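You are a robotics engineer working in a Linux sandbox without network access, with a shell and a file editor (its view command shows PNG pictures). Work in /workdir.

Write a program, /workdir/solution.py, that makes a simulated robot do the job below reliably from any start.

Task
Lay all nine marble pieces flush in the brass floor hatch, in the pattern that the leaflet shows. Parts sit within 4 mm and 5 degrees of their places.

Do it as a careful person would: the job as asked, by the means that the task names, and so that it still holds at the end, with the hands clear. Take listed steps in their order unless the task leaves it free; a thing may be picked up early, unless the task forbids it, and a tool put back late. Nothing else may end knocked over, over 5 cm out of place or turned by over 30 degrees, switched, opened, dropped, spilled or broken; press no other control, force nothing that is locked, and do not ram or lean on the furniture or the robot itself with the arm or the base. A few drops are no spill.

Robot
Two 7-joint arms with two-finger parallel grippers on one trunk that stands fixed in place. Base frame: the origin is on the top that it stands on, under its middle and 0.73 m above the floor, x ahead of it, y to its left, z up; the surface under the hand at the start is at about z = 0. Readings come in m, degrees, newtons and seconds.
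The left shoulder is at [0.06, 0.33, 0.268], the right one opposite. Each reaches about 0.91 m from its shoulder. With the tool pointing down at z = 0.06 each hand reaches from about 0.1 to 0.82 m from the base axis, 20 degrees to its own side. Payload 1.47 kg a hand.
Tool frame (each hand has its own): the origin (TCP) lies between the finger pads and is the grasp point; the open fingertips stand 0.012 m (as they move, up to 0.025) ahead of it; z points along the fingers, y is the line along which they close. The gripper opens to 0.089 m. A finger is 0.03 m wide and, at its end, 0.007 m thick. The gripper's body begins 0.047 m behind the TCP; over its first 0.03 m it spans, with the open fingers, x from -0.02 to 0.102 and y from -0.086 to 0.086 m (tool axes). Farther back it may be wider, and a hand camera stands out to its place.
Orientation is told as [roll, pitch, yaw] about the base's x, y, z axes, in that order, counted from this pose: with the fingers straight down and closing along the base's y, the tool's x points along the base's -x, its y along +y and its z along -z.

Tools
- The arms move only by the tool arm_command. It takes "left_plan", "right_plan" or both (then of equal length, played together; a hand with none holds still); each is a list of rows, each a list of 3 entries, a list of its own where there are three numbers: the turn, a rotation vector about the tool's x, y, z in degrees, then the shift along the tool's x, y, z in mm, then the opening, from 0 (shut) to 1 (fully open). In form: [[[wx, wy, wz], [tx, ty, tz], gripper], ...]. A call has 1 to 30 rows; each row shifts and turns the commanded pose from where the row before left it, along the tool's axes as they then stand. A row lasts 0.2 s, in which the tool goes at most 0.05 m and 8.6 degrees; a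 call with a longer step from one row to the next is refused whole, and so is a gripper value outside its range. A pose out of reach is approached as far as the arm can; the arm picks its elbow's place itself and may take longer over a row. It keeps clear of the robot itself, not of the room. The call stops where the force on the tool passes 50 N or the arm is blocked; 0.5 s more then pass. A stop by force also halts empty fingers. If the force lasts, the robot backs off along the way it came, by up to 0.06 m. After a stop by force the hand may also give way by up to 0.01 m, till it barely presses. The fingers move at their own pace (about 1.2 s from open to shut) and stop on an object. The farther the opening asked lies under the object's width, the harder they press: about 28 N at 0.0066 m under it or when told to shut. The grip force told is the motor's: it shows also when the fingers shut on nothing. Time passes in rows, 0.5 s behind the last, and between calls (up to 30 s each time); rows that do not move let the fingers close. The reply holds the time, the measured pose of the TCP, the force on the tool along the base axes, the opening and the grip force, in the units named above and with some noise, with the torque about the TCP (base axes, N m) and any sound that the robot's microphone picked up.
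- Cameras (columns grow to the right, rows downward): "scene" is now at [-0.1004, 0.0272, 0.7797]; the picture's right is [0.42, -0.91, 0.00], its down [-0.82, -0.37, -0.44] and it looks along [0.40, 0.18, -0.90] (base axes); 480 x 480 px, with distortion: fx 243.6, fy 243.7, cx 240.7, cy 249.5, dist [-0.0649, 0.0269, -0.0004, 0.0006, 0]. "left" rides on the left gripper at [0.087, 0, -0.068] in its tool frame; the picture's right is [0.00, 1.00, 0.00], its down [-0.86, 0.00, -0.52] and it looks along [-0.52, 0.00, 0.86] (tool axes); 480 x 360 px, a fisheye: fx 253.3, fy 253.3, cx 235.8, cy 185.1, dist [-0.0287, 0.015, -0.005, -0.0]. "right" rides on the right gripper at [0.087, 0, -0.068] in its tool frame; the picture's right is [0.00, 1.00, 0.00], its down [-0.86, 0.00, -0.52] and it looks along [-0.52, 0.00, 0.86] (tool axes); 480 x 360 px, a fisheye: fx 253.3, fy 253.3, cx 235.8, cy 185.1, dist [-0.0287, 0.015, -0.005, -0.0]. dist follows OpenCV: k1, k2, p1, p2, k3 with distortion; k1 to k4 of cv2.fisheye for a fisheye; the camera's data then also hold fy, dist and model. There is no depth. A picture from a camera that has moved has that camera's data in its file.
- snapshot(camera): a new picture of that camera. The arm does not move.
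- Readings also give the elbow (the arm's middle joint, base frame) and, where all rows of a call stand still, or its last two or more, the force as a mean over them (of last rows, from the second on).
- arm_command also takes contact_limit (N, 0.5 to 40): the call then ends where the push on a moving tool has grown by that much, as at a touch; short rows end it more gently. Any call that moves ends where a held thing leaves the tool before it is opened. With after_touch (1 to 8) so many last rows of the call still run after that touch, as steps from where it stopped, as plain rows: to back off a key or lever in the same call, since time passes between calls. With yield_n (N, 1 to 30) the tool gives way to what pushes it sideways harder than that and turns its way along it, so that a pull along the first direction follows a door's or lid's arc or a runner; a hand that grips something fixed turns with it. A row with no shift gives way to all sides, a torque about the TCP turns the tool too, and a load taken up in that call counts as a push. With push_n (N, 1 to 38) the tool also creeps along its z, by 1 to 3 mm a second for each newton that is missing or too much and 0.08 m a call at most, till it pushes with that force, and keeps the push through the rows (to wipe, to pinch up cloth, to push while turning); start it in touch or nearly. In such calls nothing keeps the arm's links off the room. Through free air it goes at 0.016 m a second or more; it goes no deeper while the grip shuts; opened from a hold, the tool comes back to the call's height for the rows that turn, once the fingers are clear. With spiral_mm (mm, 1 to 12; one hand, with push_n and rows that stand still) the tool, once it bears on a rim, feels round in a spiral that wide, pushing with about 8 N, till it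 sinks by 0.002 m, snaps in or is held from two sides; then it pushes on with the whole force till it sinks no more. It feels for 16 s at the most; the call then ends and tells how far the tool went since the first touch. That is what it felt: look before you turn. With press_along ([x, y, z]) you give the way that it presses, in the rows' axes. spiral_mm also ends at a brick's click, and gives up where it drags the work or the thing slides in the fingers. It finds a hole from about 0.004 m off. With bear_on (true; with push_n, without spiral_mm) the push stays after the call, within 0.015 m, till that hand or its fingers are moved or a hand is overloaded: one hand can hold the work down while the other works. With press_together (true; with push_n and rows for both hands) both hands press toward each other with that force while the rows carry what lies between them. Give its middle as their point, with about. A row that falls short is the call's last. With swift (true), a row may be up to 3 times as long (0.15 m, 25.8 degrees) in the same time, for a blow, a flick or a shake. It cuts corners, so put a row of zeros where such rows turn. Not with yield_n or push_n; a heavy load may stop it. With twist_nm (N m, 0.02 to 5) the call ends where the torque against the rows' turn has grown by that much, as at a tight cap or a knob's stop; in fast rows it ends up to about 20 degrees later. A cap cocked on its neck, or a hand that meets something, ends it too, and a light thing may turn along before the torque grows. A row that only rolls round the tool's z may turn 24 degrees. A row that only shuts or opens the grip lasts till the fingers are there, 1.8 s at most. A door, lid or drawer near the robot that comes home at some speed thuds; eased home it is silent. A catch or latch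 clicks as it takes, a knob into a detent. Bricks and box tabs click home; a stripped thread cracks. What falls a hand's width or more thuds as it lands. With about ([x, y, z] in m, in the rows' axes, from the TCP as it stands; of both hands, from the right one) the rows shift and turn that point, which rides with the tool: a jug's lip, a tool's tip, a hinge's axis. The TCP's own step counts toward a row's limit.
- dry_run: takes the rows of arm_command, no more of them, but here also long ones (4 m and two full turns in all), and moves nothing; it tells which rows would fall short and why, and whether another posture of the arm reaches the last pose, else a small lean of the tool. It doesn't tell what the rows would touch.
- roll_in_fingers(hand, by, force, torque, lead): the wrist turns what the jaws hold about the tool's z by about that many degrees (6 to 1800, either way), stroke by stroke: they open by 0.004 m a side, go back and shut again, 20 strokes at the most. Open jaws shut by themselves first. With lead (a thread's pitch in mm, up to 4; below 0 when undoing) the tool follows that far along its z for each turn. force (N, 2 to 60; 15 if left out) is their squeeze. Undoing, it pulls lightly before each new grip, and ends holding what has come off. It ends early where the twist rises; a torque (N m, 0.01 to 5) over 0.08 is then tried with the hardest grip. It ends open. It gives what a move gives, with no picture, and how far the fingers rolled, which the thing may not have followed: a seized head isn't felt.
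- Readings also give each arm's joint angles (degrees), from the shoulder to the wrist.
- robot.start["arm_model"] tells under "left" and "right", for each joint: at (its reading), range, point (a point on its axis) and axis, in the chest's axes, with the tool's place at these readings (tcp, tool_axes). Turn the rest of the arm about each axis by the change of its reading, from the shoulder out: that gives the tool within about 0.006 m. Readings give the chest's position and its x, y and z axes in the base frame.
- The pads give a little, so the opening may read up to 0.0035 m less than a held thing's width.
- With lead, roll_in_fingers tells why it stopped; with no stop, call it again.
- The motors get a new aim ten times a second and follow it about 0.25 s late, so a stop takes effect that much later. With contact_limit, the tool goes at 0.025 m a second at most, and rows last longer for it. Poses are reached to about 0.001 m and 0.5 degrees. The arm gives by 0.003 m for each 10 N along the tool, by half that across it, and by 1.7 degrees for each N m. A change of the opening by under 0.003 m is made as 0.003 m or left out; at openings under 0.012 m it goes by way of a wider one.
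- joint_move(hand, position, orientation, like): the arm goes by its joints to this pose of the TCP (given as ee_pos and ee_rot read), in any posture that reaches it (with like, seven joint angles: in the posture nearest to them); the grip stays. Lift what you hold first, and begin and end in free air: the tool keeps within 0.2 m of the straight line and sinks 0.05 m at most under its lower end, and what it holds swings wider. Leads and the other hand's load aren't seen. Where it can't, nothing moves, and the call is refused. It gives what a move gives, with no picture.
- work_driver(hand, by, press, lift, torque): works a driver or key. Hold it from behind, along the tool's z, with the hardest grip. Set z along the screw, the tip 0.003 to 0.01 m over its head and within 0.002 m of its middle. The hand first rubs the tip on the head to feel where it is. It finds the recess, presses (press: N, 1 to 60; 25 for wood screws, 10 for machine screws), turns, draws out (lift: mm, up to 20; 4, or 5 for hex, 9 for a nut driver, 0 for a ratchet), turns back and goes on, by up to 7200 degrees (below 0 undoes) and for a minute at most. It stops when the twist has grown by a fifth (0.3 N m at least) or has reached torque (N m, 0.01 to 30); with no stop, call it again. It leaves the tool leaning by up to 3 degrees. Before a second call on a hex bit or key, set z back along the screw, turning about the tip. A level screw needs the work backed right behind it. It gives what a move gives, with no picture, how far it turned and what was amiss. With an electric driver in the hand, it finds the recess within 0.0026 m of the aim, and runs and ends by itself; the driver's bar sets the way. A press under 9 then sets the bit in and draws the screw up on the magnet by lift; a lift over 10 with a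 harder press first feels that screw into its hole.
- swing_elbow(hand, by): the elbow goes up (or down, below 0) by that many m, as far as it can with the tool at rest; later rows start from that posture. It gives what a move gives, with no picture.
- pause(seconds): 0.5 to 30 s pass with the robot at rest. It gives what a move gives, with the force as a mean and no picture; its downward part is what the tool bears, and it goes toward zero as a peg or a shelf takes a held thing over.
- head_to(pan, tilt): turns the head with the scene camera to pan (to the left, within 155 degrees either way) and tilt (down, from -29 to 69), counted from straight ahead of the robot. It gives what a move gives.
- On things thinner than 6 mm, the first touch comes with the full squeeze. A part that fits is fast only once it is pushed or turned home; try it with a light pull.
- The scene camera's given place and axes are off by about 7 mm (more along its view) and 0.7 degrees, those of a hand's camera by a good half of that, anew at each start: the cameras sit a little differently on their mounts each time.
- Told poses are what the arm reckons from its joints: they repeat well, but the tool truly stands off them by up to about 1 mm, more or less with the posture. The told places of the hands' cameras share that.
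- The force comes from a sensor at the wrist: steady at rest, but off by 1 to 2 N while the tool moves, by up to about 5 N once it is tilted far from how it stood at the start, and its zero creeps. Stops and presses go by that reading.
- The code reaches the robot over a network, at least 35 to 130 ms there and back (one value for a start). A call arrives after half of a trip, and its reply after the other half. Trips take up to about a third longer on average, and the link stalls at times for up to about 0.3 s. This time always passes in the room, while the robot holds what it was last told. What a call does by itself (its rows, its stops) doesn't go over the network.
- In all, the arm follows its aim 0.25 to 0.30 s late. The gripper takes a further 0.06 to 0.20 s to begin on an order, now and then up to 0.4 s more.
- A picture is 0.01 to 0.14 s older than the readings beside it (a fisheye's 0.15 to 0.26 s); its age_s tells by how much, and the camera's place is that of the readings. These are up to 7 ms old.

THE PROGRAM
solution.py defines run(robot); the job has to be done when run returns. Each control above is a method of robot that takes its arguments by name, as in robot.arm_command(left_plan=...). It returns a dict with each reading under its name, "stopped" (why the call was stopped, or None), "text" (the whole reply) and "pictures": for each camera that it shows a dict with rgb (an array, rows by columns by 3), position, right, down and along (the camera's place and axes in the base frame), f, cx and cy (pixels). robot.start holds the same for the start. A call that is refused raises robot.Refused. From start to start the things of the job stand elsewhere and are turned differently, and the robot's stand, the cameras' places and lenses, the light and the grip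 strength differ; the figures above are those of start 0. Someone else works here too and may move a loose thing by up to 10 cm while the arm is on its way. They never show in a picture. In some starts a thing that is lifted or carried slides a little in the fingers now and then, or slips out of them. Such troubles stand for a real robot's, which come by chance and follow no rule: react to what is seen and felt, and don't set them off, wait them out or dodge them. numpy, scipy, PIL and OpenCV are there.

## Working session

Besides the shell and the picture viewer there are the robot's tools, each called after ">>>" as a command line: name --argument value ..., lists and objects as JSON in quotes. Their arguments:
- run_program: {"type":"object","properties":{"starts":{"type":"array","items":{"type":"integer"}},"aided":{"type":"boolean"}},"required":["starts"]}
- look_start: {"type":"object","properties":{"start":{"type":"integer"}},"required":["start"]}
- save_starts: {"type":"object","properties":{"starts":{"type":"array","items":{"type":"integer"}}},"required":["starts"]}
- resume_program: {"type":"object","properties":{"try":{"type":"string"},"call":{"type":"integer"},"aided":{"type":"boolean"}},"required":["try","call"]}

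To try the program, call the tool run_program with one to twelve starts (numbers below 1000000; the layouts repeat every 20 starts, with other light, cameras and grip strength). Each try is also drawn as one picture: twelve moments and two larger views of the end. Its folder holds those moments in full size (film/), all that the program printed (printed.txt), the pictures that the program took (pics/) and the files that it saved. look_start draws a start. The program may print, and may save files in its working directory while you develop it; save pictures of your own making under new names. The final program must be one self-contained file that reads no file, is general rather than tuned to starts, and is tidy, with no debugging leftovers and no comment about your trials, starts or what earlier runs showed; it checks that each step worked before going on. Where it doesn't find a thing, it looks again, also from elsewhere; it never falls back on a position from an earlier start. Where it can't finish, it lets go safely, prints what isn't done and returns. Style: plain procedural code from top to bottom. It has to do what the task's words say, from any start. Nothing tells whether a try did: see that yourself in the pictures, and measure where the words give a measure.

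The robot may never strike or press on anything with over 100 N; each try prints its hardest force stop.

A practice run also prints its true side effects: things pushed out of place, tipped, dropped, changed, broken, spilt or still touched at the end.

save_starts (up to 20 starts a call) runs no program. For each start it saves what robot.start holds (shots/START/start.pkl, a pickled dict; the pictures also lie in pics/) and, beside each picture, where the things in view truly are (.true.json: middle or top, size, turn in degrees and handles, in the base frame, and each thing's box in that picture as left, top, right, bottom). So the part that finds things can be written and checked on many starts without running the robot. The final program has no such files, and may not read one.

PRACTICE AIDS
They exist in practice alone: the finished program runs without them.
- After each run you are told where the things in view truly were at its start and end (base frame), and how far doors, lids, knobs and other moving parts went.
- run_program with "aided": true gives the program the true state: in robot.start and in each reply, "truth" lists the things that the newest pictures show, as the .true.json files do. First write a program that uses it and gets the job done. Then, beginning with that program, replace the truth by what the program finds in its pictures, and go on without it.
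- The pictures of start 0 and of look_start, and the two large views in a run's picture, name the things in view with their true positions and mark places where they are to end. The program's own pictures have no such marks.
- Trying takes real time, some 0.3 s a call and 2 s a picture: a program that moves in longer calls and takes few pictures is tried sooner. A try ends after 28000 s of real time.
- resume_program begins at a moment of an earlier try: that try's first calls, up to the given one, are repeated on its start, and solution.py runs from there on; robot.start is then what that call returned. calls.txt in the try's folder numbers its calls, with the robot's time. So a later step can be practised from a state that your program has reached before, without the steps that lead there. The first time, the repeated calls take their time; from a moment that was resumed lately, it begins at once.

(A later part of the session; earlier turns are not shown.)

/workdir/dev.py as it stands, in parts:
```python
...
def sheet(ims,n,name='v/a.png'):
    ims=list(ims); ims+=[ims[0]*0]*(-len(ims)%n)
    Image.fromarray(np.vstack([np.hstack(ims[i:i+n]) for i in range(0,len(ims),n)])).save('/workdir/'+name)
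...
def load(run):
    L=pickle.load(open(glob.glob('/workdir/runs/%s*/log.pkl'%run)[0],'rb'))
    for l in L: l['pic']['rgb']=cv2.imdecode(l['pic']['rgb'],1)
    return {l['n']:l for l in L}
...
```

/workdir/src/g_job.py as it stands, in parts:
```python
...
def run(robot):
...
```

```bash
cd /workdir && W=200 ./q 027 113 60 345 | grep -v "      w \|creep\|TOUCH\|advance\|raise_elbow" | head -150
```

```text
#61 sight_piece ((view61), 7) -> True ([295.6 291.3 19.7|y85.0], 0.7715)
#63 sight_piece ((view61, view63), 7) -> True ([294.8 292.2 17.0|y85.1], 0.7541)
#65 sight_piece ((view61, view63, view65), 7) -> True ([294.6 292.1 17.0|y85.2], 0.7714)
#69 pick (left, 7, [0.0 0.0 23.9|y0.0]) -> [-0.3 0.0 24.5|y0.0 r0.0 p0.2] 
   #71 arm_command left [0.2854, 0.139, 0.0772] w 0.0123 F [0.4, 0.1, 0.1] the held thing left the tool; the commanded pose is now the measured one []
#71 lay (left, strip, [-0.3 0.0 24.5|y0.0 r0.0 p0.2], 1) -> None ()
   #74 TRUTH [('strip', (0.283, 0.17, 0.008), -174.0, 0)]
#77 note_pieces ((view74, view77), arr) -> None ((black, [215.2 -304.8 6.7|y-51.1]), (black, [362.8 -267.6 14.8|y29.6]), (white, [225.5 -118.8 15.2|y-56.2]), (white, [399.0 -101.8 15.2|y-25.4]), (diam
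#77 search (strip) -> None 
#77 best_plan ((5, 6, 7, 8), (0, 1)) -> (7, left, [0.0 0.0 23.9|y0.0], 1) 
#81 sight_piece ((view81), 7) -> True ([350.1 288.0 18.3|y-94.8], 0.6919)
#83 sight_piece ((view81, view83), 7) -> True ([350.5 287.6 17.0|y-94.7], 0.7247)
#85 sight_piece ((view81, view83, view85), 7) -> True ([350.6 287.7 17.1|y-94.7], 0.7481)
#89 pick (left, 7, [0.0 0.0 23.9|y0.0]) -> [-0.3 0.0 24.0|y0.0 r0.0 p-0.2] 
   #92 TRUTH [('strip', (0.282, 0.06, 0.05), -92.0, 0)]
#92 sight_held (view92, strip, [-0.3 0.0 24.0|y0.0 r0.0 p-0.2]) -> [-0.1 -0.9 23.5|y0.0 r0.2 p-0.1] 
#92 follow_hatch (view92, 0.003) -> True [330.3 59.8 22.0|y-2.0]
   #94 TRUTH [('strip', (0.271, 0.061, 0.034), -92.0, 0)]
#94 sight_held (view94, strip, [-0.1 -0.9 23.5|y0.0 r0.2 p-0.1]) -> [-0.6 -0.6 23.3|y0.0 r0.5 p-0.4] 
#94 follow_hatch (view94, 0.0012) -> True [330.4 59.0 22.0|y-1.9]
#97 seat (left, strip, [270.4 61.4 48.6|y-91.9 r0.5 p0.4]) -> True 
#104 press_home (left, 1) -> True 
#109 snug (left, 1) -> True 
#109 lay (left, strip, [-0.3 0.0 24.0|y0.0 r0.0 p-0.2], 1) -> None (1)
#109 best_plan ((5, 6, 7), (0)) -> (5, left, [0.0 0.0 23.9|y0.0], 0) 
   #112 TRUTH [('strip', (0.268, 0.061, 0.014), -92.0, 0)]
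#112 sight_piece ((view112), 5) -> True ([427.2 332.3 17.0|y-103.6], 0.7331)
#114 sight_piece ((view112, view114), 5) -> True ([427.5 333.0 16.6|y-103.6], 0.7275)
#116 sight_piece ((view112, view114, view116), 5) -> True ([427.5 333.4 16.4|y-103.7], 0.7311)
#120 pick (left, 5, [0.0 0.0 23.9|y0.0]) -> [-0.1 0.0 24.0|y0.0 r0.0 p0.2] 
   #123 TRUTH [('strip', (0.377, 0.057, 0.05), 88.0, 0)]
#123 sight_held (view123, strip, [-0.1 0.0 24.0|y0.0 r0.0 p0.2]) -> [-0.9 0.2 24.0|y-0.0 r0.1 p0.1] 
#123 follow_hatch (view123, 0.003) -> True [330.9 58.5 22.0|y-1.9]
   #125 TRUTH [('strip', (0.391, 0.056, 0.034), 88.0, 0)]
#125 sight_held (view125, strip, [-0.9 0.2 24.0|y-0.0 r0.1 p0.1]) -> [-0.6 0.1 23.6|y-0.0 r0.2 p0.2] 
#125 follow_hatch (view125, 0.0012) -> True [330.7 58.6 22.0|y-1.9]
#128 seat (left, strip, [391.4 56.0 48.5|y88.1 r0.2 p-0.2]) -> True 
#135 press_home (left, 0) -> True 
#140 snug (left, 0) -> True 
#140 lay (left, strip, [-0.1 0.0 24.0|y0.0 r0.0 p0.2], 0) -> None (1, 0)
#140 best_plan ((5, 6), (2, 3)) -> (6, left, [0.0 0.0 23.9|y0.0], 2) 
   #143 TRUTH [('strip', (0.394, 0.056, 0.014), 88.0, 0)]
#143 sight_piece ((view143), 6) -> True ([282.1 170.3 6.4|y-173.6], 0.7545)
#145 sight_piece ((view143, view145), 6) -> True ([282.8 170.8 7.8|y-173.4], 0.753)
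#147 sight_piece ((view143, view145, view147), 6) -> True ([283.0 170.8 7.7|y-173.5], 0.7675)
#150 pick (left, 6, [0.0 0.0 23.9|y0.0]) -> None 
#150 best_plan ((5, 6), (2, 3)) -> (6, right, [0.0 0.0 23.9|y0.0], 3) 
#159 sight_piece ((view159), 6) -> True ([284.5 168.0 5.7|y-173.7], 0.8521)
#161 sight_piece ((view159, view161), 6) -> True ([283.7 168.4 8.4|y-173.5], 0.7942)
#163 sight_piece ((view159, view161, view163), 6) -> True ([283.6 168.6 7.9|y-173.6], 0.7941)
#166 pick (right, 6, [0.0 0.0 23.9|y0.0]) -> None 
#166 best_plan ((5, 6), (2, 3)) -> (5, left, [15.0 0.0 23.9|y0.0], 2) 
#175 sight_piece ((view175), 5) -> True ([213.2 260.8 17.2|y54.3], 0.7009)
#177 sight_piece ((view175, view177), 5) -> True ([213.2 261.1 16.7|y54.4], 0.7368)
#179 sight_piece ((view175, view177, view179), 5) -> True ([213.2 261.1 16.8|y54.4], 0.7484)
#181 pick (left, 5, [15.0 0.0 23.9|y0.0]) -> None 
#181 best_plan ((5, 6), (2, 3)) -> (6, left, [-30.0 0.0 23.9|y0.0], 2) 
#184 sight_piece ((view184), 6) -> True ([282.0 171.0 6.2|y-173.4], 0.7729)
#186 sight_piece ((view184, view186), 6) -> True ([282.4 171.1 6.5|y-173.3], 0.7856)
#188 sight_piece ((view184, view186, view188), 6) -> True ([282.7 170.8 7.1|y-173.4], 0.7235)
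#192 pick (left, 6, [-30.0 0.0 23.9|y0.0]) -> [-29.9 0.0 25.2|y0.0 r0.0 p-0.2] 
   #198 TRUTH [('strip', (0.213, 0.261, 0.016), 55.0, 0), ('strip', (0.333, 0.109, 0.05), 178.0, 0)]
#198 sight_held (view198, strip, [-29.9 0.0 25.2|y0.0 r0.0 p-0.2]) -> [-30.0 -0.9 25.9|y-0.2 r0.2 p-1.0] 
#198 follow_hatch (view198, 0.003) -> True [331.0 59.0 22.0|y-1.9]
   #200 TRUTH [('strip', (0.335, 0.121, 0.035), 178.0, 1)]
#200 sight_held (view200, strip, [-30.0 -0.9 25.9|y-0.2 r0.2 p-1.0]) -> [-29.3 -1.0 22.9|y0.3 r0.3 p-2.1] 
#200 follow_hatch (view200, 0.0012) -> True [330.8 58.5 22.0|y-1.9]
   #202 TRUTH [('strip', (0.333, 0.12, 0.032), 178.0, 2)]
#202 sight_held (view202, strip, [-29.3 -1.0 22.9|y0.3 r0.3 p-2.1]) -> [-30.0 -0.6 24.3|y-0.2 r0.4 p-1.6] 
#202 follow_hatch (view202, 0.0012) -> True [330.8 58.7 22.0|y-1.9]
   #204 TRUTH [('strip', (0.333, 0.121, 0.034), 178.0, 1)]
#204 sight_held (view204, strip, [-30.0 -0.6 24.3|y-0.2 r0.4 p-1.6]) -> [-29.6 -1.4 22.3|y0.4 r0.4 p-2.6] 
#204 follow_hatch (view204, 0.0012) -> True [330.6 58.8 22.0|y-1.9]
   #206 TRUTH [('strip', (0.333, 0.12, 0.031), 179.0, 2)]
#206 sight_held (view206, strip, [-29.6 -1.4 22.3|y0.4 r0.4 p-2.6]) -> [-30.1 -0.8 24.6|y-0.2 r0.5 p-1.4] 
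#206 follow_hatch (view206, 0.0012) -> True [330.8 58.7 22.0|y-1.9]
   #208 TRUTH [('strip', (0.334, 0.12, 0.033), 178.0, 1)]
#208 sight_held (view208, strip, [-30.1 -0.8 24.6|y-0.2 r0.5 p-1.4]) -> [-30.3 -0.7 24.6|y-0.2 r0.5 p-1.3] 
#208 follow_hatch (view208, 0.0012) -> True [330.5 58.8 22.0|y-1.9]
#215 set_aside (left, strip, [-29.9 0.0 25.2|y0.0 r0.0 p-0.2]) -> None ((strip, [315.4 193.6 15.8|y178.0 r-0.2 p0.1]))
#220 snug (left, 1) -> True 
#225 snug (left, 0) -> True 
#225 lay (left, strip, [-29.9 0.0 25.2|y0.0 r0.0 p-0.2], 2) -> None (1, 0)
#225 best_plan ((5, 6), (2, 3)) -> (6, left, [0.0 0.0 23.9|y0.0], 2) 
   #228 TRUTH [('strip', (0.316, 0.187, 0.013), 175.0, 32)]
#228 note_pieces ((view228), arr) -> None ((black, [215.2 -304.8 6.7|y-51.1]), (black, [362.8 -267.6 14.8|y29.6]), (white, [225.5 -118.8 15.2|y-56.2]), (white, [399.0 -101.8 15.2|y-25.4]), (diamond, [
#228 sight_piece ((view228), 6) -> False ([394.6 82.1 23.7|y-92.1], 0.6449)
#228 pick (left, 6, [0.0 0.0 23.9|y0.0]) -> None 
#228 best_plan ((5, 6), (2, 3)) -> (6, left, [0.0 0.0 23.9|y0.0], 2) 
#231 sight_piece ((view231), 6) -> True ([346.6 193.8 24.3|y175.7], 0.5887)
#233 note_pieces ((view233), arr) -> None ((black, [215.2 -304.8 6.7|y-51.1]), (black, [362.8 -267.6 14.8|y29.6]), (white, [225.5 -118.8 15.2|y-56.2]), (white, [399.0 -101.8 15.2|y-25.4]), (diamond, [
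#233 sight_piece ((view231, view233), 6) -> False ([395.6 81.6 19.7|y-91.9], 0.6352)
#233 pick (left, 6, [0.0 0.0 23.9|y0.0]) -> None 
#233 best_plan ((5, 6), (2, 3)) -> (6, right, [0.0 0.0 23.9|y0.0], 3) 
#242 note_pieces ((view242), arr) -> None ((black, [215.2 -304.8 6.7|y-51.1]), (black, [362.8 -267.6 14.8|y29.6]), (white, [225.5 -118.8 15.2|y-56.2]), (white, [399.0 -101.8 15.2|y-25.4]), (diamond, [
#242 sight_piece ((view242), 6) -> False ([395.9 86.6 19.8|y88.0], 0.6502)
#242 pick (right, 6, [0.0 0.0 23.9|y0.0]) -> None 
#242 best_plan ((5, 6), (2, 3)) -> (6, right, [0.0 0.0 23.9|y0.0], 3) 
#245 sight_piece ((view245), 6) -> False ([351.7 186.2 15.7|y-3.7 r-13.2 p-1.7], 0.6051)
#245 pick (right, 6, [0.0 0.0 23.9|y0.0]) -> None 
#245 best_plan ((5, 6), (2, 3)) -> (6, right, [-15.0 0.0 23.9|y0.0], 3) 
#248 note_pieces ((view248), arr) -> None ((black, [215.2 -304.8 6.7|y-51.1]), (black, [362.8 -267.6 14.8|y29.6]), (white, [225.5 -118.8 15.2|y-56.2]), (white, [399.0 -101.8 15.2|y-25.4]), (diamond, [
#248 sight_piece ((view248), 6) -> False ([399.0 23.8 5.8|y-91.3], 0.6812)
#248 pick (right, 6, [-15.0 0.0 23.9|y0.0]) -> None 
#248 best_plan ((5, 6), (2, 3)) -> (6, left, [0.0 0.0 23.9|y0.0], 2) 
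#252 unwind (right) -> None [[-40.0, -37.4, -13.0, 137.1, -8.2, 80.0, -138.7], [40.3, -6.2, 0.1, 111.9, 0.1, 74.4, -49.6]][[0.2179, 0.5794, 0.2992], [0.4003, -0.0402, 0.2997]]
#259 sight_piece ((view259), 6) -> True ([294.4 191.5 24.1|y176.7 r11.8 p6.2], 0.6733)
#261 sight_piece ((view259, view261), 6) -> True ([291.0 191.3 33.2|y175.7 r-20.8 p-0.3], 0.4962)
#263 note_pieces ((view263), arr) -> None ((black, [215.2 -304.8 6.7|y-51.1]), (black, [362.8 -267.6 14.8|y29.6]), (white, [225.5 -118.8 15.2|y-56.2]), (white, [399.0 -101.8 15.2|y-25.4]), (diamond, [
#263 sight_piece ((view259, view261, view263), 6) -> False ([267.7 60.8 15.9|y-90.7 r-3.4 p-2.3], 0.8824)
#263 pick (left, 6, [0.0 0.0 23.9|y0.0]) -> None 
#269 note_pieces ((view266, view269), arr) -> None ((black, [215.2 -304.8 6.7|y-51.1]), (black, [362.8 -267.6 14.8|y29.6]), (white, [225.5 -118.8 15.2|y-56.2]), (white, [399.0 -101.8 15.2|y-25.4]), (d
#275 note_pieces ((view272, view275), arr) -> None ((black, [215.2 -304.8 6.7|y-51.1]), (black, [362.8 -267.6 14.8|y29.6]), (white, [225.5 -118.8 15.2|y-56.2]), (white, [399.0 -101.8 15.2|y-25.4]), (d
#284 note_pieces ((view278, view281, view284)) -> None ((black, [215.2 -304.8 6.7|y-51.1]), (black, [362.8 -267.6 14.8|y29.6]), (white, [225.5 -118.8 15.2|y-56.2]), (white, [399.0 -101.8 15.2|y-25.4])
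#284 search (strip) -> None 
#284 best_plan ((6), (2, 3)) -> (6, left, [0.0 0.0 27.9|y0.0], None) 
#287 sight_piece ((view287), 6) -> False ([270.2 43.7 32.0|y-93.5 r-5.6 p6.5], 0.7185)
#287 pick (left, 6, [0.0 0.0 27.9|y0.0]) -> None 
#287 best_plan ((6), (2, 3)) -> (6, left, [0.0 0.0 23.9|y0.0], 2) 
#290 sight_piece ((view290), 6) -> True ([262.5 48.7 32.7|y-92.1 r-17.0 p7.1], 0.7558)
#292 sight_piece ((view290, view292), 6) -> True ([262.3 46.2 18.0|y-92.2 r-18.6 p-0.4], 0.6)
#294 sight_piece ((view290, view292, view294), 6) -> True ([267.2 37.9 17.4|y-92.2], 0.5623)
#297 pick (left, 6, [0.0 0.0 23.9|y0.0]) -> None 
#297 best_plan ((6), (2, 3)) -> None 
#297 best_drag (strip, [267.2 37.9 17.4|y-92.2], ((strip, [268.0 60.8 14.0|y-91.9]), (strip, [393.0 56.7 14.0|y88.1]), (black, [215.2 -304.8 6.7|y-51.1]), (black, [362.8 -267.6 14.8|y29.6]), (white, [
#306 touch (strip, [267.2 37.9 17.4|y-92.2]) -> right 
#309 drag_clear (6) -> None 
   #312 TRUTH [('strip', (0.347, 0.059, 0.014), -83.0, 0)]
#315 note_pieces ((view312, view315), arr) -> None ((black, [215.2 -304.8 6.7|y-51.1]), (black, [362.8 -267.6 14.8|y29.6]), (white, [225.5 -118.8 15.2|y-56.2]), (white, [399.0 -101.8 15.2|y-25.4]), (d
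#315 search (strip) -> None 
#315 best_plan ((6), (2, 3)) -> (6, right, [0.0 0.0 23.9|y0.0], 3) 
#318 sight_piece ((view318), 6) -> True ([351.0 31.2 6.2|y-82.8], 0.7658)
#320 sight_piece ((view318, view320), 6) -> True ([349.8 32.4 13.2|y-82.9], 0.6939)
#322 note_pieces ((view322), arr) -> None ((black, [215.2 -304.8 6.7|y-51.1]), (black, [362.8 -267.6 14.8|y29.6]), (white, [225.5 -118.8 15.2|y-56.2]), (white, [399.0 -101.8 15.2|y-25.4]), (diamond, [
#322 sight_piece ((view318, view320, view322), 6) -> False ([257.8 74.4 7.0|y-92.7], 0.4148)
#322 pick (right, 6, [0.0 0.0 23.9|y0.0]) -> None 
#322 best_plan ((6), (2, 3)) -> (6, left, [0.0 0.0 23.9|y0.0], 2) 
#331 sight_piece ((view331), 6) -> True ([346.8 57.8 12.8|y-82.6], 0.8625)
#334 sight_piece ((view331, view334), 6) -> True ([346.5 58.3 14.0|y-82.7], 0.8349)
#336 sight_piece ((view331, view334, view336), 6) -> True ([346.5 58.8 14.4|y-82.7], 0.784)
#340 pick (left, 6, [0.0 0.0 23.9|y0.0]) -> [0.5 0.0 23.8|y0.0 r0.0 p0.2] 
   #343 TRUTH [('strip', (0.331, 0.11, 0.047), 178.0, 0)]
#343 sight_held (view343, strip, [0.5 0.0 23.8|y0.0 r0.0 p0.2]) -> [0.3 -0.8 25.2|y-0.2 r0.0 p0.3] 
#343 follow_hatch (view343, 0.003) -> True [331.0 58.9 22.0|y-1.9]
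   #345 TRUTH [('strip', (0.333, 0.12, 0.033), 178.0, 0)]
#345 sight_held (view345, strip, [0.3 -0.8 25.2|y-0.2 r0.0 p0.3]) -> [-0.0 -0.5 25.8|y-0.2 r0.0 p0.2] 
#345 follow_hatch (view345, 0.0012) -> True [330.8 58.9 22.0|y-1.9]
```

```bash
cd /workdir && W=200 ./q 027 112 346 540 | grep -v "      w \|creep.*True\|TOUCH\|advance\|raise_elbow\|note_pieces" | head -70; W=120 ./p 027 113 | tail -8; python3 - <<'E'
from dev import *
def im(run,n,S=1.0):
    l=load(run)[n]; a=(255*(l['pic']['rgb']/255.)**0.75).astype(np.uint8).copy(); cv2.putText(a,'%s #%d'%(run[-3:],n),(4,16),0,0.55,(0,255,0),2); return a
L=load('027_start113'); ins=[n for n in L][-3:]
L2=load('027_start112'); print([ (n,l['tag']) for n,l in L2.items() if n>345][:60])
sheet([im('027_start114',184),im('027_start114',213),im('027_start113',228)]+[im('027_start113',n) for n in ins]+[im('027_start112',n) for n in [n for n in L2 if n>348][:3]],3)
E
```

```text
#346 pick (right, 0, [0.0 0.0 23.9|y0.0]) -> [0.0 0.0 24.3|y0.0 r0.0 p-0.1] 
   #348 arm_command right [0.3226, 0.07, 0.078] w 0.0141 F [0.1, -0.3, 0.5] the held thing left the tool; the commanded pose is now the measured one []
#348 lay (right, diamond, [0.0 0.0 24.3|y0.0 r0.0 p-0.1], 8) -> None (1, 0, 2, 3, 5, 4, 7, 6)
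   #351 TRUTH [('diamond', (0.308, 0.075, 0.015), -173.0, 132)]
#354 search (diamond) -> None 
#354 best_plan ((0), (8)) -> (0, right, [-0.0 -17.6 24.2|y-90.0 r0.0 p45.0], None) 
#357 sight_piece ((view357), 0) -> True ([308.5 73.7 12.9|y5.0], 0.6808)
#359 sight_piece ((view357, view359), 0) -> True ([307.3 70.9 6.9|y14.7], 0.4883)
#361 sight_piece ((view357, view359, view361), 0) -> True ([309.7 68.8 11.0|y7.2 r25.3 p-2.4], 0.6184)
#362 creep (right, ([313.8 29.6 30.1|y-76.2 r7.0 p70.1]), 4, 0.015) -> False [5.4 -144.7 8.7|y-63.8 r6.8 p68.8] w0.0363[0.3, -0.6, 0.6]
#363 pick (right, 0, [-0.0 -17.6 24.2|y-90.0 r0.0 p45.0]) -> None 
#363 best_plan ((0), (8)) -> (0, left, [0.0 0.0 23.9|y-90.0], 8) 
#372 sight_piece ((view372), 0) -> False ([396.7 122.2 15.4|y70.7 r-23.4 p15.7], 0.5642)
#372 pick (left, 0, [0.0 0.0 23.9|y-90.0]) -> None 
#372 best_plan ((0), (8)) -> (0, left, [0.0 0.0 23.9|y-90.0], 8) 
#375 sight_piece ((view375), 0) -> True ([307.6 76.8 10.9|y5.9], 0.6805)
#378 sight_piece ((view375, view378), 0) -> True ([308.3 73.3 3.6|y5.5], 0.6067)
#380 sight_piece ((view375, view378, view380), 0) -> True ([308.0 73.8 19.0|y7.8 r-23.8 p-8.0], 0.5655)
#382 creep (left, ([303.7 82.9 40.6|y-85.7 r8.8 p-23.6])) -> False [-17.1 -90.9 25.3|y-73.4 r8.7 p-23.4] w0.0359[0.1, -0.5, 0.6]
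#383 pick (left, 0, [0.0 0.0 23.9|y-90.0]) -> None 
#383 best_plan ((0), (8)) -> (0, left, [-0.0 -12.4 25.0|y-90.0 r0.0 p30.0], None) 
#386 sight_piece ((view386), 0) -> False ([374.4 226.5 18.2|y70.5 r-13.5 p-13.9], 0.5501)
#386 pick (left, 0, [-0.0 -12.4 25.0|y-90.0 r0.0 p30.0]) -> None 
#475 search (diamond) -> None 
#475 best_plan ((0), (8)) -> (0, left, [0.0 0.0 23.9|y0.0], 8) 
#480 sight_piece ((view480), 0) -> False ([307.0 71.6 12.0|y95.9], 0.7149)
#480 pick (left, 0, [0.0 0.0 23.9|y0.0]) -> None 
#480 best_plan ((0), (8)) -> (0, right, [0.0 0.0 23.9|y0.0], 8) 
#489 sight_piece ((view489), 0) -> True ([307.6 71.5 14.7|y106.2 r17.3 p3.7], 0.8385)
#491 sight_piece ((view489, view491), 0) -> True ([309.0 76.0 19.1|y98.2], 0.6621)
#493 sight_piece ((view489, view491, view493), 0) -> True ([308.1 77.8 14.0|y98.4], 0.6644)
#495 creep (right, ([308.1 77.8 39.9|y98.4])) -> False [-10.1 -97.1 25.0|y110.4 r-0.2 p-0.1] w0.0359[-0.6, 0.1, 1.8]
#496 pick (right, 0, [0.0 0.0 23.9|y0.0]) -> None 
#496 best_plan ((0), (8)) -> (0, right, [-12.4 0.0 25.0|y180.0 r0.0 p30.0], None) 
#500 sight_piece ((view500), 0) -> True ([309.0 75.2 12.4|y97.0 r-1.0 p-45.4], 0.8554)
#502 sight_piece ((view500, view502), 0) -> True ([308.5 74.5 13.9|y97.0 r-0.9 p-54.1], 0.851)
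   #503 arm_command right [0.3206, -0.0183, 0.0381] w 0.0359 F [-0.3, 0.0, 0.7] the force on the tool passed its limit at 69 N (the readings are from after the []
#504 sight_piece ((view500, view502, view504), 0) -> True ([307.5 74.2 18.0|y95.8 r3.5 p-46.6], 0.7228)
#505 creep (right, ([313.9 34.3 29.4|y-91.6 r-10.3 p76.5]), 4, 0.015) -> False [21.3 -185.8 17.1|y-72.7 r-0.1 p74.8] w0.0359[-0.4, -0.3, 0.8]
#506 pick (right, 0, [-12.4 0.0 25.0|y180.0 r0.0 p30.0]) -> None 
#506 best_plan ((0), (8)) -> (0, left, [0.0 0.0 23.9|y180.0], 8) 
   #513 dry left hand would fall short: row 20, 21, 22, 23 (row 20: joint 5, 6 at its end (1 is at the shoulder); short by 0.001 m and 13.0 degrees; another posture of the arm reaches the last pose)
   #514 dry left hand would fall short: row 24, 25, 26, 27 (row 24: joint 5, 6 at its end (1 is at the shoulder); short by 0.001 m and 13.0 degrees; another posture of the arm reaches the last pose)
   #515 dry left hand would fall short: row 20, 21, 22, 23 (row 20: joint 5, 6 at its end (1 is at the shoulder); short by 0.001 m and 13.0 degrees; another posture of the arm reaches the last pose)
   #516 dry left hand would fall short: row 18, 23, 24, 25, 26 (row 18: joint 7 at its end (1 is at the shoulder); short by 0.001 m and 5.0 degrees; another posture of the arm reaches the last pose)
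   #517 dry left hand would fall short: row 22, 23, 24, 25 (row 22: joint 5, 6 at its end (1 is at the shoulder); short by 0.001 m and 13.0 degrees; another posture of the arm reaches the last pose)
   #518 dry left hand would fall short: row 19, 24, 25, 26, 27 (row 19: joint 7 at its end (1 is at the shoulder); short by 0.001 m and 5.0 degrees; another posture of the arm reaches the last pose)
#521 best_plan ((0), (8)) -> (0, right, [0.0 0.0 23.9|y180.0], 8) 
#526 sight_piece ((view526), 0) -> True ([308.8 74.4 14.9|y97.2 r0.5 p-47.6], 0.8812)
#528 sight_piece ((view526, view528), 0) -> True ([308.6 74.1 14.8|y97.5 r-0.2 p-56.2], 0.8802)
#530 sight_piece ((view526, view528, view530), 0) -> True ([308.5 74.1 14.3|y97.2 r-0.5 p-55.8], 0.8611)
#534 pick (right, 0, [0.0 0.0 23.9|y180.0]) -> [-0.1 0.0 24.0|y180.0 r0.0 p-0.1] 
   #537 TRUTH [('diamond', (0.339, 0.17, 0.051), -57.0, 172)]
#537 sight_held (view537, diamond, [-0.1 0.0 24.0|y180.0 r0.0 p-0.1]) -> [-0.6 0.1 23.4|y180.0 r0.0 p1.8] 
#537 follow_hatch (view537, 0.003) -> True [338.5 170.5 22.0|y-12.0]
   #539 TRUTH [('diamond', (0.337, 0.17, 0.034), -57.0, 174)]
#539 sight_held (view539, diamond, [-0.6 0.1 23.4|y180.0 r0.0 p1.8]) -> [-0.6 0.2 23.5|y180.0 r0.0 p2.1] 
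#539 follow_hatch (view539, 0.0012) -> True [338.6 170.7 22.0|y-12.0]
#620 lay (right, diamond, [-0.5 0.0 23.9|y0.0 r0.0 p-0.4], 8) -> None (1, 0, 2, 3, 5, 4, 7, 6, 8)
#620 advance () -> None ====================
   #623 TRUTH [('diamond', (0.332, 0.058, 0.014), 43.0, 0)]
#629 follow_hatch (view629) -> True [330.7 56.6 22.0|y-2.3]
#629 inspect () -> None (1, 0, 2, 3, 5, 4, 7, 6, 8)
#633 raise_elbow (right) -> None [-45.9, -36.8, -8.2, 136.9, -5.4, 79.5, -141.8]
All nine pieces are laid.
END calls 633 real 1132 laid [1, 0, 2, 3, 5, 4, 7, 6, 8]
[(351, 'look_from'), (354, 'look_from'), (357, 'pick'), (359, 'pick'), (361, 'pick'), (372, 'pick'), (375, 'pick'), (378, 'pick'), (380, 'pick'), (386, 'pick'), (389, 'look_from'), (392, 'look_from'), (395, 'look_from'), (398, 'look_from'), (401, 'look_from'), (404, 'look_from'), (407, 'look_from'), (416, 'look_from'), (419, 'look_from'), (422, 'look_from'), (425, 'look_from'), (428, 'look_from'), (431, 'look_from'), (440, 'look_from'), (443, 'look_from'), (446, 'look_from'), (449, 'look_from'), (452, 'look_from'), (455, 'look_from'), (464, 'look_from'), (467, 'look_from'), (470, 'look_from'), (475, 'search'), (480, 'pick'), (489, 'pick'), (491, 'pick'), (493, 'pick'), (500, 'pick'), (502, 'pick'), (504, 'pick'), (526, 'pick'), (528, 'pick'), (530, 'pick'), (537, 'align'), (539, 'align'), (552, 'look_from'), (555, 'look_from'), (558, 'look_from')]
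```

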